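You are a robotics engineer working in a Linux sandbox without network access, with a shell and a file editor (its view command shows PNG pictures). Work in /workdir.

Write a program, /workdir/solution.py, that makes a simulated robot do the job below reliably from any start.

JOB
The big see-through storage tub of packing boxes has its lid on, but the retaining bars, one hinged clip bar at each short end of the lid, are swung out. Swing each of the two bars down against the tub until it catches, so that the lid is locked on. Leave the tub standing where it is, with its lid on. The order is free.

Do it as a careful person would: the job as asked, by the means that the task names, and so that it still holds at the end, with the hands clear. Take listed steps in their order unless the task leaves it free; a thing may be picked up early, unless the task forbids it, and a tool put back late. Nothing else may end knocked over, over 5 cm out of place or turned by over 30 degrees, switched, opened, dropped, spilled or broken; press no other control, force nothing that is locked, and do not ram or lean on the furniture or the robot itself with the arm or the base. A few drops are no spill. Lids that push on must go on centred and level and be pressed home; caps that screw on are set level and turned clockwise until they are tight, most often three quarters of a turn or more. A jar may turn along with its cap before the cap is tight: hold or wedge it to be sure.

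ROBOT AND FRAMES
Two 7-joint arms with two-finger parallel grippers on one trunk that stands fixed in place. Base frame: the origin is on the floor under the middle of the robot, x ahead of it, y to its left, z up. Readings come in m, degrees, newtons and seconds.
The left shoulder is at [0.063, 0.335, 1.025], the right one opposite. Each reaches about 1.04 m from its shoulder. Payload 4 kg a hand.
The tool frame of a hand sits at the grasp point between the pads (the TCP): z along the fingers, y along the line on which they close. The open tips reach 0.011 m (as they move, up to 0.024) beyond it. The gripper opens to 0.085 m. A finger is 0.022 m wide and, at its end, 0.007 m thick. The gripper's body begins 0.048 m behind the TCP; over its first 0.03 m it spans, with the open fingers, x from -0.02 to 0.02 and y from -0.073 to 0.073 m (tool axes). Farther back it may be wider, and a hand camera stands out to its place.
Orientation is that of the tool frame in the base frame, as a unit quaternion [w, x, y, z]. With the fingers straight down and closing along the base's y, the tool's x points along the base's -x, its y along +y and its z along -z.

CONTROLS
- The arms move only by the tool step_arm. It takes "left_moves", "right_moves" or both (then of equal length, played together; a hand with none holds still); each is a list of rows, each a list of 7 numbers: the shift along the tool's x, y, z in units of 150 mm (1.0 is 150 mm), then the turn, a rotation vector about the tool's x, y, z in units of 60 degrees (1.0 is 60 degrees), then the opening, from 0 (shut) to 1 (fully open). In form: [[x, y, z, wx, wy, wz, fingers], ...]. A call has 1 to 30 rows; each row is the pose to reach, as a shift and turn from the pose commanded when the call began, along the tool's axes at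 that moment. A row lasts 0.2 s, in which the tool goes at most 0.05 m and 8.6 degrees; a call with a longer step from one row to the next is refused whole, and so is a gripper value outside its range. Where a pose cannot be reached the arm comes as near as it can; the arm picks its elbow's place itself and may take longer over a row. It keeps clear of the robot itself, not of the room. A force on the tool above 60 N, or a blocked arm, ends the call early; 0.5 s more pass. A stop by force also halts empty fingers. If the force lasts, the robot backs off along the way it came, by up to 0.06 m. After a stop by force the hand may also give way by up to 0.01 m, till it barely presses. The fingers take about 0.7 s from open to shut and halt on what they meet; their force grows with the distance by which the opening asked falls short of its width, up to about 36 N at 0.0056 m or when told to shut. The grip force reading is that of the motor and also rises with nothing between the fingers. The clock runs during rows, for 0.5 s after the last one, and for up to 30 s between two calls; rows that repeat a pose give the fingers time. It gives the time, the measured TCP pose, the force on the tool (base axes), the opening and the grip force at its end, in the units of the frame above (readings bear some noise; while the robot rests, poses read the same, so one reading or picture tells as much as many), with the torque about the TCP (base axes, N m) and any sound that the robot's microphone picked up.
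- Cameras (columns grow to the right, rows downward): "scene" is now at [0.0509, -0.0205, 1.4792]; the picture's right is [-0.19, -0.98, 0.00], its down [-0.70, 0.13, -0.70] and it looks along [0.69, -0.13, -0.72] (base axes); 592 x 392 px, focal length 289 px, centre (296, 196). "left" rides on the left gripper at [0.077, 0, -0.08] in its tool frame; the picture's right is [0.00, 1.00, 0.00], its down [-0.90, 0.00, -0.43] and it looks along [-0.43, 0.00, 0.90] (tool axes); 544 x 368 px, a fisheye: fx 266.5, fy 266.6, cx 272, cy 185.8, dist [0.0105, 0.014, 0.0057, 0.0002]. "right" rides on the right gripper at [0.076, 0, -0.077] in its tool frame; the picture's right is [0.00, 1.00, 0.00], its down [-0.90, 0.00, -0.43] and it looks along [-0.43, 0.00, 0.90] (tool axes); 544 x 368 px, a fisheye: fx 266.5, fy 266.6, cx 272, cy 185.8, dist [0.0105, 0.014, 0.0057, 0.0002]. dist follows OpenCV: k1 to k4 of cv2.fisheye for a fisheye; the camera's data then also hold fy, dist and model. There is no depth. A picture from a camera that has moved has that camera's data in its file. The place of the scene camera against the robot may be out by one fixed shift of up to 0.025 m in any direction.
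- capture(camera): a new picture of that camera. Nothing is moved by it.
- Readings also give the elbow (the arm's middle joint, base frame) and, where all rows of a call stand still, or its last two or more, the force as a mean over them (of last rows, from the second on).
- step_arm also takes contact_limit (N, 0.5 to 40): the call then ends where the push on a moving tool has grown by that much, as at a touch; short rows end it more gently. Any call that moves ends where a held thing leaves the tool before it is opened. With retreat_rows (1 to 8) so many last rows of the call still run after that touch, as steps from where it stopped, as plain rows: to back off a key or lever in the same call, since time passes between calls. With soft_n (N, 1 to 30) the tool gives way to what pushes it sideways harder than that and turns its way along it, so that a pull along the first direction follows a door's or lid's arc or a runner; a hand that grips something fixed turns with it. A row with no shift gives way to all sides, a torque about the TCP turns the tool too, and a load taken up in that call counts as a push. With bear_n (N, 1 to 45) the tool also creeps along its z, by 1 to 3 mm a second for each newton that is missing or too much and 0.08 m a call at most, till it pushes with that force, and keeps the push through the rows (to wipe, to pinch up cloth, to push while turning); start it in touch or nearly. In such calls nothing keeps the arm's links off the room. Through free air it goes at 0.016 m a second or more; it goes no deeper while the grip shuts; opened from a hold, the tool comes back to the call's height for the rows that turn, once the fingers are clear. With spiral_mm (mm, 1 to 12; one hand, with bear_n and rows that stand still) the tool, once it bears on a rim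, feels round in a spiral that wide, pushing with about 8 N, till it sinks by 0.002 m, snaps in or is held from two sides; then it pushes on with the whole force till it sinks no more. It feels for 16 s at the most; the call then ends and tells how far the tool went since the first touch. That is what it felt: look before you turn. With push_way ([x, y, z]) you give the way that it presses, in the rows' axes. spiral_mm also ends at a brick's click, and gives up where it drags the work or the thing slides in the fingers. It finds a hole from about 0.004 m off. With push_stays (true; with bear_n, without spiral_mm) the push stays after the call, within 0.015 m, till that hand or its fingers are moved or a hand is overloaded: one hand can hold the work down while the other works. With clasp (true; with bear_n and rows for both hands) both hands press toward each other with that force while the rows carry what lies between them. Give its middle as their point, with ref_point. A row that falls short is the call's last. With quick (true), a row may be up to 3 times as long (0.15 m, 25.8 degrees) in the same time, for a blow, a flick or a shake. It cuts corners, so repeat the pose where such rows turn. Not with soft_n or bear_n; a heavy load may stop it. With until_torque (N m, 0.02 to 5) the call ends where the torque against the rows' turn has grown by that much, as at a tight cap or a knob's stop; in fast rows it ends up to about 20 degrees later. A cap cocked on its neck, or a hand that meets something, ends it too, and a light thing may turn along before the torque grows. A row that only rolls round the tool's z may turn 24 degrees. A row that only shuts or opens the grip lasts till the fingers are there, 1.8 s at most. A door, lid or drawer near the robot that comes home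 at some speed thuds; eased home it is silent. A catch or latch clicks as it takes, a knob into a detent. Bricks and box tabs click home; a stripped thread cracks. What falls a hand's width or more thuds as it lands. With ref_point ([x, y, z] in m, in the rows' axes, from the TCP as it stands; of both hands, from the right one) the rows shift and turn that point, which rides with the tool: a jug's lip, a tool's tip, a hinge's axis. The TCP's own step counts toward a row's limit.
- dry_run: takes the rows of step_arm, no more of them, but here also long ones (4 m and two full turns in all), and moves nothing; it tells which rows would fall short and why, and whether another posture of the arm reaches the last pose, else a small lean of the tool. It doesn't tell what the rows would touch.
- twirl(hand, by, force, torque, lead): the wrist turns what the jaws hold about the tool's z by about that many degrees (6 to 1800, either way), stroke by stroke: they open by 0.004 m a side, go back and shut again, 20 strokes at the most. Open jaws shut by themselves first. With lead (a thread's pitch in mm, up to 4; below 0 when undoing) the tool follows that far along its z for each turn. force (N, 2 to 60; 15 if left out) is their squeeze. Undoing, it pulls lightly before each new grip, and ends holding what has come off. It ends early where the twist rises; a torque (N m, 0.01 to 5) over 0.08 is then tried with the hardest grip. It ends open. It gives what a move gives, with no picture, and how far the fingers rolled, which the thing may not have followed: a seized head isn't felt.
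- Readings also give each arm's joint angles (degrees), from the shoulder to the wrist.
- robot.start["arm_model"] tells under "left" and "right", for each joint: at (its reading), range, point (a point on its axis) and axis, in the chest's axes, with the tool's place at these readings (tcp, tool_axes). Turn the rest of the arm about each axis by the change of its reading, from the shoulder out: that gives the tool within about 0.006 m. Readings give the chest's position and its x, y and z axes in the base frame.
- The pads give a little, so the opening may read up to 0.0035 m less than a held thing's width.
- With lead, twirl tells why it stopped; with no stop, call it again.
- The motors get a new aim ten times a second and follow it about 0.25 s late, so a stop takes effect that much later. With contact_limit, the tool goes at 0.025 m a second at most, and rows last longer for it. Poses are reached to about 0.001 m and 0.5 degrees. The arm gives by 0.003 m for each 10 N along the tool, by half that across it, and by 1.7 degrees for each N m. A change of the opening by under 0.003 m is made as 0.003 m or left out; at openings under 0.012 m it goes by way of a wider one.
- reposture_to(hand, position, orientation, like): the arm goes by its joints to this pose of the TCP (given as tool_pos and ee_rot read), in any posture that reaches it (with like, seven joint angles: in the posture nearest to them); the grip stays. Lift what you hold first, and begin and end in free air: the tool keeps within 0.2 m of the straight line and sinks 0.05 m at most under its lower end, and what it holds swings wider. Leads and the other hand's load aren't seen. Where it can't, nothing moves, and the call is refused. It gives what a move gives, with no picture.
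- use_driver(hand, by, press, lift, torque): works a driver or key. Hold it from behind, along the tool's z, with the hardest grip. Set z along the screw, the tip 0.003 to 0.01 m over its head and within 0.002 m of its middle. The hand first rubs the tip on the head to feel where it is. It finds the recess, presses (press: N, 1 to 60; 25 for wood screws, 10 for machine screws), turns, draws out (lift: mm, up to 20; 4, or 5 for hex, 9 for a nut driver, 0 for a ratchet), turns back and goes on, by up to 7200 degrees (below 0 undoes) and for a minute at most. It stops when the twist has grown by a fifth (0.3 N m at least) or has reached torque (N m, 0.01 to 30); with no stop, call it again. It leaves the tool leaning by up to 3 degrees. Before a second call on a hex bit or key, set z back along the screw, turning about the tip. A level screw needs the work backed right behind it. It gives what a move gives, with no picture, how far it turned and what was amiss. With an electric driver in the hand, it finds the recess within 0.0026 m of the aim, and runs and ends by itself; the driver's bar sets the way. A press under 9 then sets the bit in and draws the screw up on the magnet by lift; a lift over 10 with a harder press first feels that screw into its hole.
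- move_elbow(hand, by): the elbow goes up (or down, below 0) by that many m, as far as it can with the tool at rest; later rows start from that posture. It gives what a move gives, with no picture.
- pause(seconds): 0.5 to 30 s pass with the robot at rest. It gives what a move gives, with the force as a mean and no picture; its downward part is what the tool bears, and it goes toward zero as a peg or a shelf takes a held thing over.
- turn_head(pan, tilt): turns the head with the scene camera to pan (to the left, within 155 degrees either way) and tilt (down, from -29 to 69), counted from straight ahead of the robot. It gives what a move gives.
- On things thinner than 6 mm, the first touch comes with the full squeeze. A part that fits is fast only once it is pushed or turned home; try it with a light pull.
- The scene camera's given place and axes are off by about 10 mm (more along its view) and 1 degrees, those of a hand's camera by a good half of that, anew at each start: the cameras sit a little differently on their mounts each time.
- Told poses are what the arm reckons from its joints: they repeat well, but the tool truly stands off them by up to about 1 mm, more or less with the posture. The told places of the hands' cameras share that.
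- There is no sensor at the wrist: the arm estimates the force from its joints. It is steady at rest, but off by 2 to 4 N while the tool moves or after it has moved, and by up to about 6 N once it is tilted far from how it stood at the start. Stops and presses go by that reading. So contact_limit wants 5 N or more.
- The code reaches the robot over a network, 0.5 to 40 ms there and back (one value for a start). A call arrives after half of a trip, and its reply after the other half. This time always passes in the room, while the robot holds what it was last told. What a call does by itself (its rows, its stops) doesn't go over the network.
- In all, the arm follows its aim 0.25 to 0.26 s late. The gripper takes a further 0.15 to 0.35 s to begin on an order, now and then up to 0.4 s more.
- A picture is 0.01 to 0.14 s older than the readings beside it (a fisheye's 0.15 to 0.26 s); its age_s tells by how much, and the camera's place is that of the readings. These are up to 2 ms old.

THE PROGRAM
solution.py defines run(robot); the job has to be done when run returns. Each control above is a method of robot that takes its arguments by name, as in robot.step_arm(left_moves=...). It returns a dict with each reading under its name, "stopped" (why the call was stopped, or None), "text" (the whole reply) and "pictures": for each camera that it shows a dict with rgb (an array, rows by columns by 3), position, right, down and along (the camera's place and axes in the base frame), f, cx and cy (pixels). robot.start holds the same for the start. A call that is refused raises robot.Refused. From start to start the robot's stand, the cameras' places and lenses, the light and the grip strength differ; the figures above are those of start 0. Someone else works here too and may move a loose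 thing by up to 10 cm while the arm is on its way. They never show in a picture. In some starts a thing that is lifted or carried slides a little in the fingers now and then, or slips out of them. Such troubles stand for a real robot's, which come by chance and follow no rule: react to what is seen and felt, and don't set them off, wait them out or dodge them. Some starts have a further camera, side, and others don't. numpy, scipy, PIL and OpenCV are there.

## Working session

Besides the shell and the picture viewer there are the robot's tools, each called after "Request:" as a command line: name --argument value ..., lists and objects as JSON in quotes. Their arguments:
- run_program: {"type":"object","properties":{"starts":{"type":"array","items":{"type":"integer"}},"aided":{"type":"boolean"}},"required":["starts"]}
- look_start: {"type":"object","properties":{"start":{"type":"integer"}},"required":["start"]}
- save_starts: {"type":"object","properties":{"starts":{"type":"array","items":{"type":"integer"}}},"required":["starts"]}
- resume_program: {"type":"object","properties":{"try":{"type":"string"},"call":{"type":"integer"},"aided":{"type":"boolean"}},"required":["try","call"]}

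Start 0 reads:
clock: 0.0
left_tool_pos: [0.3526, 0.1318, 1.2647]
left_ee_rot: [0.0, -0.001, 1.0, 0.0]
left_force: [0.0, 0.0, 0.0]
left_moment: [0.0, 0.0, 0.0]
left_opening: 0.0853
left_grasp_force: 0.0
left_joint angles: [27.9, 9.8, -8.4, 55.0, 1.6, 115.3, 144.5]
left_elbow: [0.1249, 0.3019, 1.4402]
right_tool_pos: [0.2926, -0.5918, 1.2644]
right_ee_rot: [-0.001, 0.0, 1.0, 0.0]
right_force: [0.0, 0.0, 0.0]
right_moment: [0.0, 0.0, 0.0]
right_opening: 0.0853
right_grasp_force: 0.2
right_joint angles: [-27.6, 9.0, 28.2, 56.7, -4.6, 115.4, -126.5]
right_elbow: [0.1182, -0.3669, 1.4399]
chest position: [0.0002, 0.0002, 1.0248]
chest axes: [[1.0, 0.0004, 0.0], [-0.0004, 1.0, 0.0], [0.0, 0.0, 1.0]]
head pan, tilt: [-10.9, 45.7]
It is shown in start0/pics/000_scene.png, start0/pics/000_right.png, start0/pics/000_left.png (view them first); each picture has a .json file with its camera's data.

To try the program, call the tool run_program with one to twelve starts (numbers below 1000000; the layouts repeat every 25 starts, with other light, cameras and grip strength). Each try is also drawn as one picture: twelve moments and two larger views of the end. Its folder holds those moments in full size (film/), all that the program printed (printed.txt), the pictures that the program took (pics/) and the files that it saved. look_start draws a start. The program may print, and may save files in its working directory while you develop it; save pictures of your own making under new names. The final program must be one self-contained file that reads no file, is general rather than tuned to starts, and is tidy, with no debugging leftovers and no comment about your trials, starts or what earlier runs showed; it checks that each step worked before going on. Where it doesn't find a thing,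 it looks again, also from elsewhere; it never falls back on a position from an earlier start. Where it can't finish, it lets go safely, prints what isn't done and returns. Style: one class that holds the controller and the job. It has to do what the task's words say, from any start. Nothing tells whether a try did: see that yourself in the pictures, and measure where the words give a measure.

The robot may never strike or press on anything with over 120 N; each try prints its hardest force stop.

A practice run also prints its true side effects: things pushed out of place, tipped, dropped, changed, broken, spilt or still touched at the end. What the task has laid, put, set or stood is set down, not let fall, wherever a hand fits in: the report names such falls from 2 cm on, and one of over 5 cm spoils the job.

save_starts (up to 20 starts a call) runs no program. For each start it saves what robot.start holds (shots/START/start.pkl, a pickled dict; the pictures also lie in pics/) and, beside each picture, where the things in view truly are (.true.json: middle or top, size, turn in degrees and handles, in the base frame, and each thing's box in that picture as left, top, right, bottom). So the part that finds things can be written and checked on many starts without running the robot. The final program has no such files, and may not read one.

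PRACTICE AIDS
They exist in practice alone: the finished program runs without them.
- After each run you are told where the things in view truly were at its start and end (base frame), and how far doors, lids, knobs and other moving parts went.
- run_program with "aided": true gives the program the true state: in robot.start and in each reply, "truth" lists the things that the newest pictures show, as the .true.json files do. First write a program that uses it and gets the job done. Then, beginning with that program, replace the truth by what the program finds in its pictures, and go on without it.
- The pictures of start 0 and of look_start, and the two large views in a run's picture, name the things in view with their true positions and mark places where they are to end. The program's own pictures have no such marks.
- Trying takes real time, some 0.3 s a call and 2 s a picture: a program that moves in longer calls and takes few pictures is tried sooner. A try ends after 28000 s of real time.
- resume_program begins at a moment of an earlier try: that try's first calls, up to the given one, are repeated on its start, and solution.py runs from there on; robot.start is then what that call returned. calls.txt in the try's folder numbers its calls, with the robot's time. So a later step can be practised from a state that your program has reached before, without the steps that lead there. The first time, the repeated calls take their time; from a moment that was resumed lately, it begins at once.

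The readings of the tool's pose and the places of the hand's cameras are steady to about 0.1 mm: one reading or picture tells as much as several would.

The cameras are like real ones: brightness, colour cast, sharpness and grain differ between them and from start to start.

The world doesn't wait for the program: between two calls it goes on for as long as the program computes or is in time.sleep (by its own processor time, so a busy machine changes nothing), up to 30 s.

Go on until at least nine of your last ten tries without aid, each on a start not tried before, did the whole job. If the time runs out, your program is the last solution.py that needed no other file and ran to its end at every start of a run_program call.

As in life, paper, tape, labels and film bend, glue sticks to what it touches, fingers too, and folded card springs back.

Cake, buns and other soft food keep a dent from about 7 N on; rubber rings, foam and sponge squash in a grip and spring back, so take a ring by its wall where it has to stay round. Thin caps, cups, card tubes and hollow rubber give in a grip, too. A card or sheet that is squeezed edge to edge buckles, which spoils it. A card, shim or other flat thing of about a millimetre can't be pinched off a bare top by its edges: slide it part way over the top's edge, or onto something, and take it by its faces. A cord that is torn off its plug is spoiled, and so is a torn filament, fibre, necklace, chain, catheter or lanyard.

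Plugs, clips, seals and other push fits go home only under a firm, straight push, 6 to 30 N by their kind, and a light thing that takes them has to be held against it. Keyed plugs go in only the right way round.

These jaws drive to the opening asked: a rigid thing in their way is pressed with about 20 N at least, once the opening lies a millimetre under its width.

```bash
cd /workdir; ls -laR . | head -50; cat start0/pics/*.json
```

```text
.:
total 16
drwxr-xr-x  4 agent agent 4096 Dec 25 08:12 .
drwxr-xr-x 22 root  root  4096 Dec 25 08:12 ..
drwxr-xr-x  2 agent agent 4096 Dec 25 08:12 pics
drwxr-xr-x  3 agent agent 4096 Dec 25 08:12 start0

./pics:
total 8
drwxr-xr-x 2 agent agent 4096 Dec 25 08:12 .
drwxr-xr-x 4 agent agent 4096 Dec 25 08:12 ..

./start0:
total 12
drwxr-xr-x 3 agent agent 4096 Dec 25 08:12 .
drwxr-xr-x 4 agent agent 4096 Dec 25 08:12 ..
drwxr-xr-x 2 agent agent 4096 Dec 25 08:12 pics

./start0/pics:
total 860
drwxr-xr-x 2 agent agent   4096 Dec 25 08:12 .
drwxr-xr-x 3 agent agent   4096 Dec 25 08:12 ..
-rw-r--r-- 1 agent agent    268 Jan  1  1970 000_left.json
-rw-r--r-- 1 agent agent 246817 Jan  1  1970 000_left.png
-rw-r--r-- 1 agent agent    269 Jan  1  1970 000_right.json
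-rw-r--r-- 1 agent agent 262492 Jan  1  1970 000_right.png
-rw-r--r-- 1 agent agent    200 Jan  1  1970 000_scene.json
-rw-r--r-- 1 agent agent 340469 Jan  1  1970 000_scene.png
{"position": [0.2756, 0.1309, 1.3446], "right": [-0.0025, 1.0, 0.0006], "down": [0.9024, 0.002, 0.4309], "along": [0.4309, 0.0016, -0.9024], "f": 266.5, "cx": 272.0, "cy": 185.8, "fy": 266.6, "dist": [0.0105, 0.014, 0.0057, 0.0002], "model": "fisheye", "age_s": 0.225}{"position": [0.2172, -0.5922, 1.3413], "right": [-0.0015, 1.0, 0.0004], "down": [0.9034, 0.0012, 0.4288], "along": [0.4288, 0.001, -0.9034], "f": 266.5, "cx": 272.0, "cy": 185.8, "fy": 266.6, "dist": [0.0105, 0.014, 0.0057, 0.0002], "model": "fisheye", "age_s": 0.199}{"position": [0.0509, -0.0205, 1.4792], "right": [-0.1883, -0.9821, 0.0], "down": [-0.7026, 0.1347, -0.6988], "along": [0.6863, -0.1316, -0.7153], "f": 288.8, "cx": 296.0, "cy": 196.0, "age_s": 0.043}
```

View /workdir/start0/pics/000_scene.png

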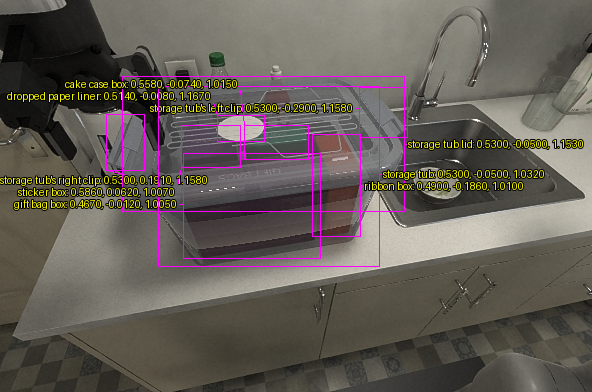

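View /workdir/start0/pics/000_right.png

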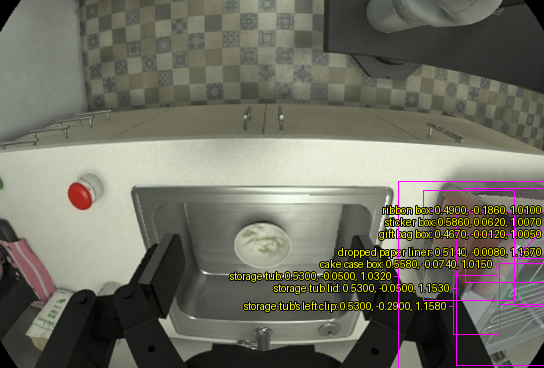

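View /workdir/start0/pics/000_left.png

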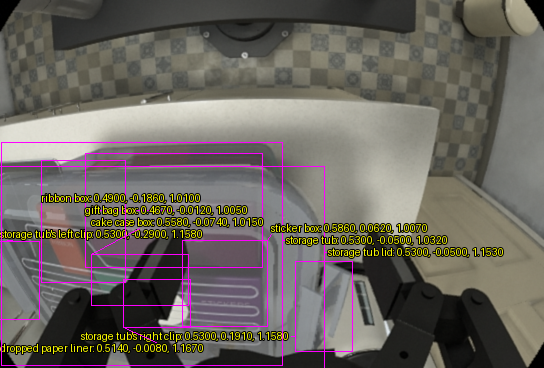

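Request:
save_starts --starts '[0,1,2,3,4,5,6,7,8,9,10,11,12,13,14,15,16,17,18,19]'

```text
shots/0: start.pkl, pics/000_scene.true.json, pics/000_right.true.json, pics/000_left.true.json
shots/1: start.pkl, pics/000_scene.true.json, pics/000_right.true.json, pics/000_left.true.json
shots/2: start.pkl, pics/000_scene.true.json, pics/000_right.true.json, pics/000_left.true.json
shots/3: start.pkl, pics/000_scene.true.json, pics/000_right.true.json, pics/000_left.true.json
shots/4: start.pkl, pics/000_scene.true.json, pics/000_right.true.json, pics/000_left.true.json
shots/5: start.pkl, pics/000_scene.true.json, pics/000_right.true.json, pics/000_left.true.json
shots/6: start.pkl, pics/000_scene.true.json, pics/000_right.true.json, pics/000_left.true.json
shots/7: start.pkl, pics/000_scene.true.json, pics/000_right.true.json, pics/000_left.true.json
shots/8: start.pkl, pics/000_scene.true.json, pics/000_right.true.json, pics/000_left.true.json
shots/9: start.pkl, pics/000_scene.true.json, pics/000_right.true.json, pics/000_left.true.json
shots/10: start.pkl, pics/000_scene.true.json, pics/000_right.true.json, pics/000_left.true.json
shots/11: start.pkl, pics/000_scene.true.json, pics/000_right.true.json, pics/000_left.true.json
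shots/12: start.pkl, pics/000_scene.true.json, pics/000_right.true.json, pics/000_left.true.json
shots/13: start.pkl, pics/000_scene.true.json, pics/000_right.true.json, pics/000_left.true.json
shots/14: start.pkl, pics/000_scene.true.json, pics/000_right.true.json, pics/000_left.true.json
shots/15: start.pkl, pics/000_scene.true.json, pics/000_right.true.json, pics/000_left.true.json
shots/16: start.pkl, pics/000_scene.true.json, pics/000_right.true.json, pics/000_left.true.json
shots/17: start.pkl, pics/000_scene.true.json, pics/000_right.true.json, pics/000_left.true.json
shots/18: start.pkl, pics/000_scene.true.json, pics/000_right.true.json, pics/000_left.true.json
shots/19: start.pkl, pics/000_scene.true.json, pics/000_right.true.json, pics/000_left.true.json
```

```bash
cd /workdir; ls shots/0 shots/0/pics; cat shots/0/pics/000_scene.true.json; echo; python3 -c "
import pickle
s=pickle.load(open('shots/0/start.pkl','rb'))
for k,v in s.items():
    if k=='pictures':
        for c,p in v.items():
            print(c,{a:(b.shape if hasattr(b,'shape') and a=='rgb' else b) for a,b in p.items()})
    else: print(k,':',v)
"; nproc; free -g; python3 -c "import cv2,scipy,numpy;print(cv2.__version__,scipy.__version__,numpy.__version__)"; pip list 2>/dev/null
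```

```text
shots/0:
pics
start.pkl

shots/0/pics:
000_left.json
000_left.png
000_left.true.json
000_right.json
000_right.png
000_right.true.json
000_scene.json
000_scene.png
000_scene.true.json
{"time_s": 0.0, "things": [{"name": "storage tub's left clip", "centre": [0.53, -0.29, 1.158], "handles": [[0.53, -0.309, 1.153]], "moves": "turns", "axis": [-1.0, 0.0, 0.0], "pivot": [0.53, -0.262, 1.169], "now": 39.8, "shut_open": [0.0, 40.0], "box": [359, 87, 407, 137]}, {"name": "storage tub's right clip", "centre": [0.53, 0.191, 1.158], "handles": [[0.53, 0.209, 1.153]], "moves": "turns", "axis": [1.0, 0.0, 0.0], "pivot": [0.53, 0.162, 1.169], "now": 39.8, "shut_open": [0.0, 40.0], "box": [106, 114, 144, 170]}, {"name": "dropped paper liner", "centre": [0.514, -0.008, 1.167], "corners": [[0.473, -0.009, 1.167], [0.505, -0.048, 1.167], [0.555, -0.017, 1.167], [0.513, 0.035, 1.167]], "top_z": 1.167, "own_corners": [[0.544, -0.036, 1.167], [0.543, 0.023, 1.167], [0.484, 0.02, 1.167], [0.485, -0.039, 1.167]], "lies_open": 1.0, "box": [217, 115, 264, 141]}, {"name": "storage tub lid", "centre": [0.53, -0.05, 1.153], "size": [0.452, 0.342, 0.028], "yaw": 90.0, "tilt": 0, "foot_top_z": [1.139, 1.167], "box": [122, 76, 404, 211]}, {"name": "gift bag box", "centre": [0.467, -0.012, 1.005], "size": [0.25, 0.1, 0.18], "yaw": 90.0, "tilt": 0, "foot_top_z": [0.915, 1.095], "box": [183, 153, 320, 258]}, {"name": "storage tub", "centre": [0.53, -0.05, 1.032], "size": [0.438, 0.328, 0.245], "yaw": 90.0, "tilt": 0, "foot_top_z": [0.91, 1.155], "box": [158, 86, 379, 266]}, {"name": "sticker box", "centre": [0.586, 0.062, 1.007], "size": [0.11, 0.115, 0.185], "yaw": 90.0, "tilt": 0, "foot_top_z": [0.915, 1.1], "box": [181, 125, 240, 167]}, {"name": "cake case box", "centre": [0.558, -0.074, 1.015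], "size": [0.13, 0.06, 0.2], "yaw": 90.0, "tilt": 0, "foot_top_z": [0.915, 1.115], "box": [244, 125, 308, 159]}, {"name": "ribbon box", "centre": [0.49, -0.186, 1.01], "size": [0.07, 0.13, 0.19], "yaw": 90.0, "tilt": 0, "foot_top_z": [0.915, 1.105], "box": [312, 134, 360, 236]}]}
stopped : None
text : clock: 0.0
left_tool_pos: [0.3526, 0.1318, 1.2647]
left_ee_rot: [0.0, -0.001, 1.0, 0.0]
left_force: [0.0, 0.0, 0.0]
left_moment: [0.0, 0.0, 0.0]
left_opening: 0.0853
left_grasp_force: 0.0
left_joint angles: [27.9, 9.8, -8.4, 55.0, 1.6, 115.3, 144.5]
left_elbow: [0.1249, 0.3019, 1.4402]
right_tool_pos: [0.2926, -0.5918, 1.2644]
right_ee_rot: [-0.001, 0.0, 1.0, 0.0]
right_force: [0.0, 0.0, 0.0]
right_moment: [0.0, 0.0, 0.0]
right_opening: 0.0853
right_grasp_force: 0.2
right_joint angles: [-27.6, 9.0, 28.2, 56.7, -4.6, 115.4, -126.5]
right_elbow: [0.1182, -0.3669, 1.4399]
chest position: [0.0002, 0.0002, 1.0248]
chest axes: [[1.0, 0.0004, 0.0], [-0.0004, 1.0, 0.0], [0.0, 0.0, 1.0]]
head pan, tilt: [-10.9, 45.7]
clock : 0.0
left_tool_pos : [0.3526, 0.1318, 1.2647]
left_ee_rot : [0.0, -0.001, 1.0, 0.0]
left_force : [0.0, 0.0, 0.0]
left_moment : [0.0, 0.0, 0.0]
left_opening : 0.0853
left_grasp_force : 0.0
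left_joint angles : [27.9, 9.8, -8.4, 55.0, 1.6, 115.3, 144.5]
left_elbow : [0.1249, 0.3019, 1.4402]
right_tool_pos : [0.2926, -0.5918, 1.2644]
right_ee_rot : [-0.001, 0.0, 1.0, 0.0]
right_force : [0.0, 0.0, 0.0]
right_moment : [0.0, 0.0, 0.0]
right_opening : 0.0853
right_grasp_force : 0.2
right_joint angles : [-27.6, 9.0, 28.2, 56.7, -4.6, 115.4, -126.5]
right_elbow : [0.1182, -0.3669, 1.4399]
chest position : [0.0002, 0.0002, 1.0248]
chest axes : [[1.0, 0.0004, 0.0], [-0.0004, 1.0, 0.0], [0.0, 0.0, 1.0]]
head pan, tilt : [-10.9, 45.7]
scene {'position': array([ 0.0509, -0.0205,  1.4792]), 'right': array([-0.1883, -0.9821,  0.    ]), 'down': array([-0.7026,  0.1347, -0.6988]), 'along': array([ 0.6863, -0.1316, -0.7153]), 'f': 288.8, 'cx': 296.0, 'cy': 196.0, 'age_s': 0.043, 'rgb': (392, 592, 3)}
right {'position': array([ 0.2172, -0.5922,  1.3413]), 'right': array([-1.5e-03,  1.0e+00,  4.0e-04]), 'down': array([0.9034, 0.0012, 0.4288]), 'along': array([ 0.4288,  0.001 , -0.9034]), 'f': 266.5, 'cx': 272.0, 'cy': 185.8, 'fy': 266.6, 'dist': array([0.0105, 0.014 , 0.0057, 0.0002]), 'model': 'fisheye', 'age_s': 0.199, 'rgb': (368, 544, 3)}
left {'position': array([0.2756, 0.1309, 1.3446]), 'right': array([-2.5e-03,  1.0e+00,  6.0e-04]), 'down': array([0.9024, 0.002 , 0.4309]), 'along': array([ 0.4309,  0.0016, -0.9024]), 'f': 266.5, 'cx': 272.0, 'cy': 185.8, 'fy': 266.6, 'dist': array([0.0105, 0.014 , 0.0057, 0.0002]), 'model': 'fisheye', 'age_s': 0.225, 'rgb': (368, 544, 3)}
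arm_model : {'left': {'at': [27.86, 9.79, -8.43, 54.99, 1.61, 115.32, 144.47], 'range': [[-175.0, 175.0], [-126.0, 126.0], [-175.0, 175.0], [2.0, 145.0], [-175.0, 175.0], [-117.0, 117.0], [-175.0, 175.0]], 'point': [[0.06, 0.33, -0.1284], [0.0625, 0.3347, 0.0], [0.0971, 0.3237, 0.2073], [0.125, 0.3018, 0.4148], [0.2746, 0.1873, 0.5041], [0.3525, 0.1315, 0.5494], [0.3525, 0.1315, 0.3819]], 'axis': [[0.0, 0.0, -1.0], [0.4673, 0.8841, 0.0], [0.1503, -0.0795, 0.9854], [0.5899, 0.8071, -0.0249], [0.736, -0.5248, 0.4277], [0.5804, 0.8144, 0.0005], [0.0003, 0.0004, -1.0]], 'slides': [False, False, False, False, False, False, False], 'tcp': [0.3525, 0.1315, 0.2399], 'tool_axes': [[-1.0, -0.0009, -0.0003], [-0.0009, 1.0, 0.0004], [0.0003, 0.0004, -1.0]]}, 'right': {'at': [-27.55, 9.01, 28.21, 56.68, -4.6, 115.37, -126.5], 'range': [[-175.0, 175.0], [-126.0, 126.0], [-175.0, 175.0], [2.0, 145.0], [-175.0, 175.0], [-117.0, 117.0], [-175.0, 175.0]], 'point': [[0.06, -0.33, -0.1284], [0.0575, -0.3348, 0.0], [0.0838, -0.3557, 0.2078], [0.1182, -0.3673, 0.4151], [0.2356, -0.5151, 0.5037], [0.2928, -0.5919, 0.5489], [0.2926, -0.5918, 0.3815]], 'axis': [[0.0, 0.0, 1.0], [0.4625, 0.8866, 0.0], [-0.1388, 0.0724, -0.9877], [0.8216, 0.5653, -0.074], [-0.5383, 0.7264, -0.4273], [0.8039, 0.5948, -0.0016], [0.0021, -0.0002, 1.0]], 'slides': [False, False, False, False, False, False, False], 'tcp': [0.2923, -0.5918, 0.2394], 'tool_axes': [[-1.0, 0.0001, 0.0021], [0.0001, 1.0, 0.0002], [-0.0021, 0.0002, -1.0]]}}
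2
               total        used        free      shared  buff/cache   available
Mem:               3           0           3           0           0           3
Swap:              0           0           0
4.12.0 1.16.1 2.3.5
```

Request:
save_starts --starts '[20,21,22,23,24]'

```text
shots/20: start.pkl, pics/000_scene.true.json, pics/000_right.true.json, pics/000_left.true.json
shots/21: start.pkl, pics/000_scene.true.json, pics/000_right.true.json, pics/000_left.true.json
shots/22: start.pkl, pics/000_scene.true.json, pics/000_right.true.json, pics/000_left.true.json
shots/23: start.pkl, pics/000_scene.true.json, pics/000_right.true.json, pics/000_left.true.json
shots/24: start.pkl, pics/000_scene.true.json, pics/000_right.true.json, pics/000_left.true.json
```

```bash
cd /workdir; cat > summ.py <<'E'
import pickle,json,glob,sys,numpy as np,cv2
ims=[]
for i in range(25):
    s=pickle.load(open(f'shots/{i}/start.pkl','rb'))
    th={}
    for f in glob.glob(f'shots/{i}/pics/*.true.json'):
        for t in json.load(open(f))['things']: th[t['name']]=t
    print(i,list(s['pictures']),s['left_tool_pos'],s['right_tool_pos'],s['head pan, tilt'],s['chest position'],s['pictures']['scene']['f'])
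    for n,t in th.items():
        if 'tub' in n: print('    ',n,{k:v for k,v in t.items() if k not in('name','box','moves')})
    print('    others',[(n,t['centre']) for n,t in th.items() if 'tub' not in n and 'box' not in n])
E
python3 summ.py
```

```text
0 ['scene', 'right', 'left'] [0.3526, 0.1318, 1.2647] [0.2926, -0.5918, 1.2644] [-10.9, 45.7] [0.0002, 0.0002, 1.0248] 288.8
     storage tub's left clip {'centre': [0.53, -0.29, 1.158], 'handles': [[0.53, -0.309, 1.153]], 'axis': [-1.0, 0.0, 0.0], 'pivot': [0.53, -0.262, 1.169], 'now': 39.8, 'shut_open': [0.0, 40.0]}
     storage tub's right clip {'centre': [0.53, 0.191, 1.158], 'handles': [[0.53, 0.209, 1.153]], 'axis': [1.0, 0.0, 0.0], 'pivot': [0.53, 0.162, 1.169], 'now': 39.8, 'shut_open': [0.0, 40.0]}
     storage tub lid {'centre': [0.53, -0.05, 1.153], 'size': [0.452, 0.342, 0.028], 'yaw': 90.0, 'tilt': 0, 'foot_top_z': [1.139, 1.167]}
     storage tub {'centre': [0.53, -0.05, 1.032], 'size': [0.438, 0.328, 0.245], 'yaw': 90.0, 'tilt': 0, 'foot_top_z': [0.91, 1.155]}
    others [('dropped paper liner', [0.514, -0.008, 1.167])]Traceback (most recent call last):
  File "/workdir/summ.py", line 8, in <module>
    print(i,list(s['pictures']),s['left_tool_pos'],s['right_tool_pos'],s['head pan, tilt'],s['chest position'],s['pictures']['scene']['f'])
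                                                                       ~^^^^^^^^^^^^^^^^^^
KeyError: 'head pan, tilt'
```

```bash
cd /workdir; sed -i "s/s\['head pan, tilt'\]/s.get('head pan, tilt')/" summ.py; python3 summ.py
```

```text
0 ['scene', 'right', 'left'] [0.3526, 0.1318, 1.2647] [0.2926, -0.5918, 1.2644] [-10.9, 45.7] [0.0002, 0.0002, 1.0248] 288.8
     storage tub's left clip {'centre': [0.53, -0.29, 1.158], 'handles': [[0.53, -0.309, 1.153]], 'axis': [-1.0, 0.0, 0.0], 'pivot': [0.53, -0.262, 1.169], 'now': 39.8, 'shut_open': [0.0, 40.0]}
     storage tub's right clip {'centre': [0.53, 0.191, 1.158], 'handles': [[0.53, 0.209, 1.153]], 'axis': [1.0, 0.0, 0.0], 'pivot': [0.53, 0.162, 1.169], 'now': 39.8, 'shut_open': [0.0, 40.0]}
     storage tub lid {'centre': [0.53, -0.05, 1.153], 'size': [0.452, 0.342, 0.028], 'yaw': 90.0, 'tilt': 0, 'foot_top_z': [1.139, 1.167]}
     storage tub {'centre': [0.53, -0.05, 1.032], 'size': [0.438, 0.328, 0.245], 'yaw': 90.0, 'tilt': 0, 'foot_top_z': [0.91, 1.155]}
    others [('dropped paper liner', [0.514, -0.008, 1.167])]
1 ['scene', 'right', 'left'] [0.348, 0.1438, 1.2642] [0.3148, -0.5697, 1.2647] None [0.0001, -0.0001, 1.0247] 534.5
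     storage tub's left clip {'centre': [0.58, -0.24, 1.158], 'handles': [[0.58, -0.259, 1.153]], 'axis': [-1.0, 0.0, 0.0], 'pivot': [0.58, -0.212, 1.169], 'now': 39.8, 'shut_open': [0.0, 40.0]}
     storage tub's right clip {'centre': [0.58, 0.241, 1.158], 'handles': [[0.58, 0.259, 1.153]], 'axis': [1.0, 0.0, 0.0], 'pivot': [0.58, 0.212, 1.169], 'now': 39.8, 'shut_open': [0.0, 40.0]}
     storage tub lid {'centre': [0.58, 0.0, 1.153], 'size': [0.452, 0.342, 0.028], 'yaw': 90.0, 'tilt': 0, 'foot_top_z': [1.139, 1.167]}
     storage tub {'centre': [0.58, 0.0, 1.032], 'size': [0.438, 0.328, 0.245], 'yaw': 90.0, 'tilt': 0, 'foot_top_z': [0.91, 1.155]}
    others [('dropped paper liner', [0.564, 0.042, 1.167])]
2 ['scene', 'right', 'left'] [0.3511, 0.1362, 1.2643] [0.315, -0.5694, 1.2646] None [-0.0001, 0.0, 1.0249] 538.5
     storage tub's left clip {'centre': [0.53, -0.24, 1.158], 'handles': [[0.53, -0.259, 1.153]], 'axis': [-1.0, 0.0, 0.0], 'pivot': [0.53, -0.212, 1.169], 'now': 39.8, 'shut_open': [0.0, 40.0]}
     storage tub's right clip {'centre': [0.53, 0.241, 1.158], 'handles': [[0.53, 0.259, 1.153]], 'axis': [1.0, 0.0, 0.0], 'pivot': [0.53, 0.212, 1.169], 'now': 39.8, 'shut_open': [0.0, 40.0]}
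     storage tub lid {'centre': [0.53, 0.0, 1.153], 'size': [0.452, 0.342, 0.028], 'yaw': 90.0, 'tilt': 0, 'foot_top_z': [1.139, 1.167]}
     storage tub {'centre': [0.53, 0.0, 1.032], 'size': [0.438, 0.328, 0.245], 'yaw': 90.0, 'tilt': 0, 'foot_top_z': [0.91, 1.155]}
    others [('dropped paper liner', [0.514, 0.042, 1.167])]
3 ['scene', 'right', 'left'] [0.3663, 0.0847, 1.2645] [0.2947, -0.5861, 1.2651] [-9.8, 37.2] [-0.0, 0.0, 1.0249] 268.9
     storage tub's left clip {'centre': [0.53, -0.29, 1.158], 'handles': [[0.53, -0.309, 1.153]], 'axis': [-1.0, 0.0, 0.0], 'pivot': [0.53, -0.262, 1.169], 'now': 39.8, 'shut_open': [0.0, 40.0]}
     storage tub's right clip {'centre': [0.53, 0.191, 1.158], 'handles': [[0.53, 0.209, 1.153]], 'axis': [1.0, 0.0, 0.0], 'pivot': [0.53, 0.162, 1.169], 'now': 39.8, 'shut_open': [0.0, 40.0]}
     storage tub lid {'centre': [0.53, -0.05, 1.153], 'size': [0.452, 0.342, 0.028], 'yaw': 90.0, 'tilt': 0, 'foot_top_z': [1.139, 1.167]}
     storage tub {'centre': [0.53, -0.05, 1.032], 'size': [0.438, 0.328, 0.245], 'yaw': 90.0, 'tilt': 0, 'foot_top_z': [0.91, 1.155]}
    others [('dropped paper liner', [0.514, -0.008, 1.167])]
4 ['scene', 'right', 'left'] [0.3349, 0.1715, 1.2646] [0.3152, -0.5699, 1.2641] None [0.0, -0.0, 1.0249] 520.5
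     storage tub's left clip {'centre': [0.58, -0.24, 1.158], 'handles': [[0.58, -0.259, 1.153]], 'axis': [-1.0, 0.0, 0.0], 'pivot': [0.58, -0.212, 1.169], 'now': 39.8, 'shut_open': [0.0, 40.0]}
     storage tub's right clip {'centre': [0.58, 0.24, 1.158], 'handles': [[0.58, 0.259, 1.153]], 'axis': [1.0, 0.0, 0.0], 'pivot': [0.58, 0.212, 1.169], 'now': 39.8, 'shut_open': [0.0, 40.0]}
     storage tub lid {'centre': [0.58, 0.0, 1.153], 'size': [0.452, 0.342, 0.028], 'yaw': 90.0, 'tilt': 0, 'foot_top_z': [1.139, 1.167]}
     storage tub {'centre': [0.58, 0.0, 1.032], 'size': [0.438, 0.328, 0.245], 'yaw': 90.0, 'tilt': 0, 'foot_top_z': [0.91, 1.155]}
    others [('dropped paper liner', [0.564, 0.042, 1.167])]
5 ['scene', 'right', 'left'] [0.3434, 0.1534, 1.2645] [0.3147, -0.5696, 1.2646] [-5.5, 40.6] [0.0002, 0.0002, 1.0248] 285.9
     storage tub's left clip {'centre': [0.53, -0.24, 1.158], 'handles': [[0.53, -0.259, 1.153]], 'axis': [-1.0, 0.0, 0.0], 'pivot': [0.53, -0.212, 1.169], 'now': 39.8, 'shut_open': [0.0, 40.0]}
     storage tub's right clip {'centre': [0.53, 0.24, 1.158], 'handles': [[0.53, 0.259, 1.153]], 'axis': [1.0, 0.0, 0.0], 'pivot': [0.53, 0.212, 1.169], 'now': 39.8, 'shut_open': [0.0, 40.0]}
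     storage tub lid {'centre': [0.53, 0.0, 1.153], 'size': [0.452, 0.342, 0.028], 'yaw': 90.0, 'tilt': 0, 'foot_top_z': [1.139, 1.167]}
     storage tub {'centre': [0.53, 0.0, 1.032], 'size': [0.438, 0.328, 0.245], 'yaw': 90.0, 'tilt': 0, 'foot_top_z': [0.91, 1.155]}
    others [('dropped paper liner', [0.514, 0.042, 1.167])]
6 ['scene', 'right', 'left'] [0.3498, 0.1394, 1.2647] [0.2919, -0.5917, 1.2642] [-1.2, 44.8] [-0.0002, 0.0001, 1.0248] 265.3
     storage tub's left clip {'centre': [0.53, -0.29, 1.158], 'handles': [[0.53, -0.309, 1.153]], 'axis': [-1.0, 0.0, 0.0], 'pivot': [0.53, -0.262, 1.169], 'now': 39.8, 'shut_open': [0.0, 40.0]}
     storage tub's right clip {'centre': [0.53, 0.19, 1.158], 'handles': [[0.53, 0.209, 1.153]], 'axis': [1.0, 0.0, 0.0], 'pivot': [0.53, 0.162, 1.169], 'now': 39.8, 'shut_open': [0.0, 40.0]}
     storage tub lid {'centre': [0.53, -0.05, 1.153], 'size': [0.452, 0.342, 0.028], 'yaw': 90.0, 'tilt': 0, 'foot_top_z': [1.139, 1.167]}
     storage tub {'centre': [0.53, -0.05, 1.032], 'size': [0.438, 0.328, 0.245], 'yaw': 90.0, 'tilt': 0, 'foot_top_z': [0.91, 1.155]}
    others [('dropped paper liner', [0.514, -0.008, 1.167])]
7 ['scene', 'right', 'left'] [0.3582, 0.115, 1.2646] [0.315, -0.5698, 1.2645] None [-0.0, 0.0002, 1.0249] 492.1
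     storage tub's left clip {'centre': [0.58, -0.24, 1.158], 'handles': [[0.58, -0.259, 1.153]], 'axis': [-1.0, 0.0, 0.0], 'pivot': [0.58, -0.212, 1.169], 'now': 39.8, 'shut_open': [0.0, 40.0]}
     storage tub's right clip {'centre': [0.58, 0.241, 1.158], 'handles': [[0.58, 0.259, 1.153]], 'axis': [1.0, 0.0, 0.0], 'pivot': [0.58, 0.212, 1.169], 'now': 39.8, 'shut_open': [0.0, 40.0]}
     storage tub lid {'centre': [0.58, 0.0, 1.153], 'size': [0.452, 0.342, 0.028], 'yaw': 90.0, 'tilt': 0, 'foot_top_z': [1.139, 1.167]}
     storage tub {'centre': [0.58, 0.0, 1.032], 'size': [0.438, 0.328, 0.245], 'yaw': 90.0, 'tilt': 0, 'foot_top_z': [0.91, 1.155]}
    others [('dropped paper liner', [0.564, 0.042, 1.167])]
8 ['scene', 'right', 'left'] [0.3545, 0.1263, 1.2646] [0.3148, -0.5698, 1.2645] [4.2, 23.0] [0.0, 0.0001, 1.0248] 227.8
     storage tub's left clip {'centre': [0.53, -0.24, 1.158], 'handles': [[0.53, -0.259, 1.153]], 'axis': [-1.0, 0.0, 0.0], 'pivot': [0.53, -0.212, 1.169], 'now': 39.8, 'shut_open': [0.0, 40.0]}
     storage tub's right clip {'centre': [0.53, 0.24, 1.158], 'handles': [[0.53, 0.259, 1.153]], 'axis': [1.0, 0.0, 0.0], 'pivot': [0.53, 0.212, 1.169], 'now': 39.8, 'shut_open': [0.0, 40.0]}
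     storage tub lid {'centre': [0.53, 0.0, 1.153], 'size': [0.452, 0.342, 0.028], 'yaw': 90.0, 'tilt': 0, 'foot_top_z': [1.139, 1.167]}
     storage tub {'centre': [0.53, 0.0, 1.032], 'size': [0.438, 0.328, 0.245], 'yaw': 90.0, 'tilt': 0, 'foot_top_z': [0.91, 1.155]}
    others [('dropped paper liner', [0.514, 0.042, 1.167])]
9 ['scene', 'right', 'left'] [0.3619, 0.1027, 1.264] [0.2914, -0.5922, 1.2651] None [0.0, 0.0001, 1.0248] 490.5
     storage tub's left clip {'centre': [0.53, -0.29, 1.158], 'handles': [[0.53, -0.309, 1.153]], 'axis': [-1.0, 0.0, 0.0], 'pivot': [0.53, -0.262, 1.169], 'now': 39.8, 'shut_open': [0.0, 40.0]}
     storage tub's right clip {'centre': [0.53, 0.191, 1.158], 'handles': [[0.53, 0.209, 1.153]], 'axis': [1.0, 0.0, 0.0], 'pivot': [0.53, 0.162, 1.169], 'now': 39.8, 'shut_open': [0.0, 40.0]}
     storage tub lid {'centre': [0.53, -0.05, 1.153], 'size': [0.452, 0.342, 0.028], 'yaw': 90.0, 'tilt': 0, 'foot_top_z': [1.139, 1.167]}
     storage tub {'centre': [0.53, -0.05, 1.032], 'size': [0.438, 0.328, 0.245], 'yaw': 90.0, 'tilt': 0, 'foot_top_z': [0.91, 1.155]}
    others [('dropped paper liner', [0.514, -0.008, 1.167])]
10 ['scene', 'right', 'left'] [0.3489, 0.1427, 1.265] [0.3148, -0.5701, 1.264] None [-0.0001, 0.0001, 1.0247] 520.0
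     storage tub's left clip {'centre': [0.58, -0.24, 1.158], 'handles': [[0.58, -0.259, 1.153]], 'axis': [-1.0, 0.0, 0.0], 'pivot': [0.58, -0.212, 1.169], 'now': 39.8, 'shut_open': [0.0, 40.0]}
     storage tub's right clip {'centre': [0.58, 0.24, 1.158], 'handles': [[0.58, 0.259, 1.153]], 'axis': [1.0, 0.0, 0.0], 'pivot': [0.58, 0.212, 1.169], 'now': 39.8, 'shut_open': [0.0, 40.0]}
     storage tub lid {'centre': [0.58, 0.0, 1.153], 'size': [0.452, 0.342, 0.028], 'yaw': 90.0, 'tilt': 0, 'foot_top_z': [1.139, 1.167]}
     storage tub {'centre': [0.58, 0.0, 1.032], 'size': [0.438, 0.328, 0.245], 'yaw': 90.0, 'tilt': 0, 'foot_top_z': [0.91, 1.155]}
    others [('dropped paper liner', [0.564, 0.042, 1.167])]
11 ['scene', 'right', 'left'] [0.3412, 0.158, 1.2645] [0.3152, -0.57, 1.2645] None [0.0001, -0.0, 1.0248] 522.2
     storage tub's left clip {'centre': [0.53, -0.24, 1.158], 'handles': [[0.53, -0.259, 1.153]], 'axis': [-1.0, 0.0, 0.0], 'pivot': [0.53, -0.212, 1.169], 'now': 39.8, 'shut_open': [0.0, 40.0]}
     storage tub's right clip {'centre': [0.53, 0.24, 1.158], 'handles': [[0.53, 0.259, 1.153]], 'axis': [1.0, 0.0, 0.0], 'pivot': [0.53, 0.212, 1.169], 'now': 39.8, 'shut_open': [0.0, 40.0]}
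     storage tub lid {'centre': [0.53, 0.0, 1.153], 'size': [0.452, 0.342, 0.028], 'yaw': 90.0, 'tilt': 0, 'foot_top_z': [1.139, 1.167]}
     storage tub {'centre': [0.53, 0.0, 1.032], 'size': [0.438, 0.328, 0.245], 'yaw': 90.0, 'tilt': 0, 'foot_top_z': [0.91, 1.155]}
    others [('dropped paper liner', [0.514, 0.042, 1.167])]
12 ['scene', 'right', 'left'] [0.3596, 0.1115, 1.2648] [0.2916, -0.5927, 1.2649] [0.2, 45.1] [-0.0001, 0.0002, 1.0249] 292.7
     storage tub's left clip {'centre': [0.53, -0.29, 1.158], 'handles': [[0.53, -0.309, 1.153]], 'axis': [-1.0, 0.0, 0.0], 'pivot': [0.53, -0.262, 1.169], 'now': 39.8, 'shut_open': [0.0, 40.0]}
     storage tub's right clip {'centre': [0.53, 0.19, 1.158], 'handles': [[0.53, 0.209, 1.153]], 'axis': [1.0, 0.0, 0.0], 'pivot': [0.53, 0.162, 1.169], 'now': 39.8, 'shut_open': [0.0, 40.0]}
     storage tub lid {'centre': [0.53, -0.05, 1.153], 'size': [0.452, 0.342, 0.028], 'yaw': 90.0, 'tilt': 0, 'foot_top_z': [1.139, 1.167]}
     storage tub {'centre': [0.53, -0.05, 1.032], 'size': [0.438, 0.328, 0.245], 'yaw': 90.0, 'tilt': 0, 'foot_top_z': [0.91, 1.155]}
    others [('dropped paper liner', [0.514, -0.008, 1.167])]
13 ['scene', 'right', 'left'] [0.3511, 0.1352, 1.2648] [0.3136, -0.57, 1.2647] None [-0.0, 0.0002, 1.0248] 513.9
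     storage tub's left clip {'centre': [0.58, -0.24, 1.158], 'handles': [[0.58, -0.259, 1.153]], 'axis': [-1.0, 0.0, 0.0], 'pivot': [0.58, -0.212, 1.169], 'now': 39.8, 'shut_open': [0.0, 40.0]}
     storage tub's right clip {'centre': [0.58, 0.24, 1.158], 'handles': [[0.58, 0.259, 1.153]], 'axis': [1.0, 0.0, 0.0], 'pivot': [0.58, 0.212, 1.169], 'now': 39.8, 'shut_open': [0.0, 40.0]}
     storage tub lid {'centre': [0.58, 0.0, 1.153], 'size': [0.452, 0.342, 0.028], 'yaw': 90.0, 'tilt': 0, 'foot_top_z': [1.139, 1.167]}
     storage tub {'centre': [0.58, 0.0, 1.032], 'size': [0.438, 0.328, 0.245], 'yaw': 90.0, 'tilt': 0, 'foot_top_z': [0.91, 1.155]}
    others [('dropped paper liner', [0.564, 0.042, 1.167])]
14 ['scene', 'right', 'left'] [0.3322, 0.1768, 1.2653] [0.3149, -0.5696, 1.265] [-3.6, 39.1] [0.0, -0.0001, 1.0247] 262.2
     storage tub's left clip {'centre': [0.53, -0.24, 1.158], 'handles': [[0.53, -0.259, 1.153]], 'axis': [-1.0, 0.0, 0.0], 'pivot': [0.53, -0.212, 1.169], 'now': 39.8, 'shut_open': [0.0, 40.0]}
     storage tub's right clip {'centre': [0.53, 0.24, 1.158], 'handles': [[0.53, 0.259, 1.153]], 'axis': [1.0, 0.0, 0.0], 'pivot': [0.53, 0.212, 1.169], 'now': 39.8, 'shut_open': [0.0, 40.0]}
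     storage tub lid {'centre': [0.53, 0.0, 1.153], 'size': [0.452, 0.342, 0.028], 'yaw': 90.0, 'tilt': 0, 'foot_top_z': [1.139, 1.167]}
     storage tub {'centre': [0.53, 0.0, 1.032], 'size': [0.438, 0.328, 0.245], 'yaw': 90.0, 'tilt': 0, 'foot_top_z': [0.91, 1.155]}
    others [('dropped paper liner', [0.514, 0.042, 1.167])]
15 ['scene', 'right', 'left'] [0.3471, 0.1457, 1.2645] [0.2925, -0.5923, 1.2645] None [0.0, -0.0002, 1.0248] 536.8
     storage tub's left clip {'centre': [0.53, -0.29, 1.158], 'handles': [[0.53, -0.309, 1.153]], 'axis': [-1.0, 0.0, 0.0], 'pivot': [0.53, -0.262, 1.169], 'now': 39.8, 'shut_open': [0.0, 40.0]}
     storage tub's right clip {'centre': [0.53, 0.191, 1.158], 'handles': [[0.53, 0.209, 1.153]], 'axis': [1.0, 0.0, 0.0], 'pivot': [0.53, 0.162, 1.169], 'now': 39.8, 'shut_open': [0.0, 40.0]}
     storage tub lid {'centre': [0.53, -0.05, 1.153], 'size': [0.452, 0.342, 0.028], 'yaw': 90.0, 'tilt': 0, 'foot_top_z': [1.139, 1.167]}
     storage tub {'centre': [0.53, -0.05, 1.032], 'size': [0.438, 0.328, 0.245], 'yaw': 90.0, 'tilt': 0, 'foot_top_z': [0.91, 1.155]}
    others [('dropped paper liner', [0.514, -0.008, 1.167])]
16 ['scene', 'right', 'left'] [0.3322, 0.1778, 1.2645] [0.3151, -0.5699, 1.2645] None [0.0001, 0.0, 1.0248] 498.8
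     storage tub's left clip {'centre': [0.58, -0.24, 1.158], 'handles': [[0.58, -0.259, 1.153]], 'axis': [-1.0, 0.0, 0.0], 'pivot': [0.58, -0.212, 1.169], 'now': 39.8, 'shut_open': [0.0, 40.0]}
     storage tub's right clip {'centre': [0.58, 0.24, 1.158], 'handles': [[0.58, 0.259, 1.153]], 'axis': [1.0, 0.0, 0.0], 'pivot': [0.58, 0.212, 1.169], 'now': 39.8, 'shut_open': [0.0, 40.0]}
     storage tub lid {'centre': [0.58, 0.0, 1.153], 'size': [0.452, 0.342, 0.028], 'yaw': 90.0, 'tilt': 0, 'foot_top_z': [1.139, 1.167]}
     storage tub {'centre': [0.58, 0.0, 1.032], 'size': [0.438, 0.328, 0.245], 'yaw': 90.0, 'tilt': 0, 'foot_top_z': [0.91, 1.155]}
    others [('dropped paper liner', [0.564, 0.042, 1.167])]
17 ['scene', 'right', 'left'] [0.3316, 0.1775, 1.2645] [0.3153, -0.5694, 1.2648] None [-0.0002, 0.0002, 1.0249] 534.6
     storage tub's left clip {'centre': [0.53, -0.24, 1.158], 'handles': [[0.53, -0.259, 1.153]], 'axis': [-1.0, 0.0, 0.0], 'pivot': [0.53, -0.212, 1.169], 'now': 39.8, 'shut_open': [0.0, 40.0]}
     storage tub's right clip {'centre': [0.53, 0.24, 1.158], 'handles': [[0.53, 0.259, 1.153]], 'axis': [1.0, 0.0, 0.0], 'pivot': [0.53, 0.212, 1.169], 'now': 39.8, 'shut_open': [0.0, 40.0]}
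     storage tub lid {'centre': [0.53, 0.0, 1.153], 'size': [0.452, 0.342, 0.028], 'yaw': 90.0, 'tilt': 0, 'foot_top_z': [1.139, 1.167]}
     storage tub {'centre': [0.53, 0.0, 1.032], 'size': [0.438, 0.328, 0.245], 'yaw': 90.0, 'tilt': 0, 'foot_top_z': [0.91, 1.155]}
    others [('dropped paper liner', [0.514, 0.042, 1.167])]
18 ['scene', 'right', 'left'] [0.3595, 0.1115, 1.2642] [0.2912, -0.5928, 1.2646] None [-0.0001, 0.0001, 1.0248] 538.5
     storage tub's left clip {'centre': [0.53, -0.29, 1.158], 'handles': [[0.53, -0.309, 1.153]], 'axis': [-1.0, 0.0, 0.0], 'pivot': [0.53, -0.262, 1.169], 'now': 39.8, 'shut_open': [0.0, 40.0]}
     storage tub's right clip {'centre': [0.53, 0.19, 1.158], 'handles': [[0.53, 0.209, 1.153]], 'axis': [1.0, 0.0, 0.0], 'pivot': [0.53, 0.162, 1.169], 'now': 39.8, 'shut_open': [0.0, 40.0]}
     storage tub lid {'centre': [0.53, -0.05, 1.153], 'size': [0.452, 0.342, 0.028], 'yaw': 90.0, 'tilt': 0, 'foot_top_z': [1.139, 1.167]}
     storage tub {'centre': [0.53, -0.05, 1.032], 'size': [0.438, 0.328, 0.245], 'yaw': 90.0, 'tilt': 0, 'foot_top_z': [0.91, 1.155]}
    others [('dropped paper liner', [0.514, -0.008, 1.167])]
19 ['scene', 'right', 'left'] [0.3551, 0.1231, 1.2653] [0.3145, -0.5699, 1.2646] None [0.0, 0.0001, 1.0247] 515.6
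     storage tub's left clip {'centre': [0.58, -0.24, 1.158], 'handles': [[0.58, -0.259, 1.153]], 'axis': [-1.0, 0.0, 0.0], 'pivot': [0.58, -0.212, 1.169], 'now': 39.8, 'shut_open': [0.0, 40.0]}
     storage tub's right clip {'centre': [0.58, 0.24, 1.158], 'handles': [[0.58, 0.259, 1.153]], 'axis': [1.0, 0.0, 0.0], 'pivot': [0.58, 0.212, 1.169], 'now': 39.8, 'shut_open': [0.0, 40.0]}
     storage tub lid {'centre': [0.58, 0.0, 1.153], 'size': [0.452, 0.342, 0.028], 'yaw': 90.0, 'tilt': 0, 'foot_top_z': [1.139, 1.167]}
     storage tub {'centre': [0.58, 0.0, 1.032], 'size': [0.438, 0.328, 0.245], 'yaw': 90.0, 'tilt': 0, 'foot_top_z': [0.91, 1.155]}
    others [('dropped paper liner', [0.564, 0.042, 1.167])]
20 ['scene', 'right', 'left'] [0.341, 0.1571, 1.2644] [0.3152, -0.5705, 1.2641] [4.2, 36.3] [0.0, 0.0, 1.0248] 294.6
     storage tub's left clip {'centre': [0.53, -0.24, 1.158], 'handles': [[0.53, -0.259, 1.153]], 'axis': [-1.0, 0.0, 0.0], 'pivot': [0.53, -0.212, 1.169], 'now': 39.8, 'shut_open': [0.0, 40.0]}
     storage tub's right clip {'centre': [0.53, 0.24, 1.158], 'handles': [[0.53, 0.259, 1.153]], 'axis': [1.0, 0.0, 0.0], 'pivot': [0.53, 0.212, 1.169], 'now': 39.8, 'shut_open': [0.0, 40.0]}
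     storage tub lid {'centre': [0.53, 0.0, 1.153], 'size': [0.452, 0.342, 0.028], 'yaw': 90.0, 'tilt': 0, 'foot_top_z': [1.139, 1.167]}
     storage tub {'centre': [0.53, 0.0, 1.032], 'size': [0.438, 0.328, 0.245], 'yaw': 90.0, 'tilt': 0, 'foot_top_z': [0.91, 1.155]}
    others [('dropped paper liner', [0.514, 0.042, 1.167])]
21 ['scene', 'right', 'left'] [0.3643, 0.0952, 1.2649] [0.2911, -0.5929, 1.2652] None [-0.0002, 0.0001, 1.0248] 533.2
     storage tub's left clip {'centre': [0.53, -0.29, 1.158], 'handles': [[0.53, -0.309, 1.153]], 'axis': [-1.0, 0.0, 0.0], 'pivot': [0.53, -0.262, 1.169], 'now': 39.8, 'shut_open': [0.0, 40.0]}
     storage tub's right clip {'centre': [0.53, 0.19, 1.158], 'handles': [[0.53, 0.209, 1.153]], 'axis': [1.0, 0.0, 0.0], 'pivot': [0.53, 0.162, 1.169], 'now': 39.8, 'shut_open': [0.0, 40.0]}
     storage tub lid {'centre': [0.53, -0.05, 1.153], 'size': [0.452, 0.342, 0.028], 'yaw': 90.0, 'tilt': 0, 'foot_top_z': [1.139, 1.167]}
     storage tub {'centre': [0.53, -0.05, 1.032], 'size': [0.438, 0.328, 0.245], 'yaw': 90.0, 'tilt': 0, 'foot_top_z': [0.91, 1.155]}
    others [('dropped paper liner', [0.514, -0.008, 1.167])]
22 ['scene', 'right', 'left'] [0.3494, 0.1377, 1.264] [0.3146, -0.5698, 1.2646] [4.0, 46.3] [-0.0001, 0.0001, 1.0248] 239.9
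     storage tub's left clip {'centre': [0.58, -0.24, 1.158], 'handles': [[0.58, -0.259, 1.153]], 'axis': [-1.0, 0.0, 0.0], 'pivot': [0.58, -0.212, 1.169], 'now': 39.8, 'shut_open': [0.0, 40.0]}
     storage tub's right clip {'centre': [0.58, 0.24, 1.158], 'handles': [[0.58, 0.259, 1.153]], 'axis': [1.0, 0.0, 0.0], 'pivot': [0.58, 0.212, 1.169], 'now': 39.8, 'shut_open': [0.0, 40.0]}
     storage tub lid {'centre': [0.58, 0.0, 1.153], 'size': [0.452, 0.342, 0.028], 'yaw': 90.0, 'tilt': 0, 'foot_top_z': [1.139, 1.167]}
     storage tub {'centre': [0.58, 0.0, 1.032], 'size': [0.438, 0.328, 0.245], 'yaw': 90.0, 'tilt': 0, 'foot_top_z': [0.91, 1.155]}
    others [('dropped paper liner', [0.564, 0.042, 1.167])]
23 ['scene', 'right', 'left'] [0.3342, 0.1728, 1.2647] [0.3143, -0.5701, 1.2647] None [0.0001, 0.0001, 1.0248] 478.4
     storage tub's left clip {'centre': [0.53, -0.24, 1.158], 'handles': [[0.53, -0.259, 1.153]], 'axis': [-1.0, 0.0, 0.0], 'pivot': [0.53, -0.212, 1.169], 'now': 39.8, 'shut_open': [0.0, 40.0]}
     storage tub's right clip {'centre': [0.53, 0.24, 1.158], 'handles': [[0.53, 0.259, 1.153]], 'axis': [1.0, 0.0, 0.0], 'pivot': [0.53, 0.212, 1.169], 'now': 39.8, 'shut_open': [0.0, 40.0]}
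     storage tub lid {'centre': [0.53, 0.0, 1.153], 'size': [0.452, 0.342, 0.028], 'yaw': 90.0, 'tilt': 0, 'foot_top_z': [1.139, 1.167]}
     storage tub {'centre': [0.53, 0.0, 1.032], 'size': [0.438, 0.328, 0.245], 'yaw': 90.0, 'tilt': 0, 'foot_top_z': [0.91, 1.155]}
    others [('dropped paper liner', [0.514, 0.042, 1.167])]
24 ['scene', 'right', 'left'] [0.3579, 0.1156, 1.2646] [0.3146, -0.5697, 1.2645] [1.8, 37.1] [0.0001, 0.0001, 1.0247] 232.4
     storage tub's left clip {'centre': [0.53, -0.24, 1.158], 'handles': [[0.53, -0.259, 1.153]], 'axis': [-1.0, 0.0, 0.0], 'pivot': [0.53, -0.212, 1.169], 'now': 39.8, 'shut_open': [0.0, 40.0]}
     storage tub's right clip {'centre': [0.53, 0.241, 1.158], 'handles': [[0.53, 0.259, 1.153]], 'axis': [1.0, 0.0, 0.0], 'pivot': [0.53, 0.212, 1.169], 'now': 39.8, 'shut_open': [0.0, 40.0]}
     storage tub lid {'centre': [0.53, 0.0, 1.153], 'size': [0.452, 0.342, 0.028], 'yaw': 90.0, 'tilt': 0, 'foot_top_z': [1.139, 1.167]}
     storage tub {'centre': [0.53, 0.0, 1.032], 'size': [0.438, 0.328, 0.245], 'yaw': 90.0, 'tilt': 0, 'foot_top_z': [0.91, 1.155]}
    others [('dropped paper liner', [0.514, 0.042, 1.167])]
```

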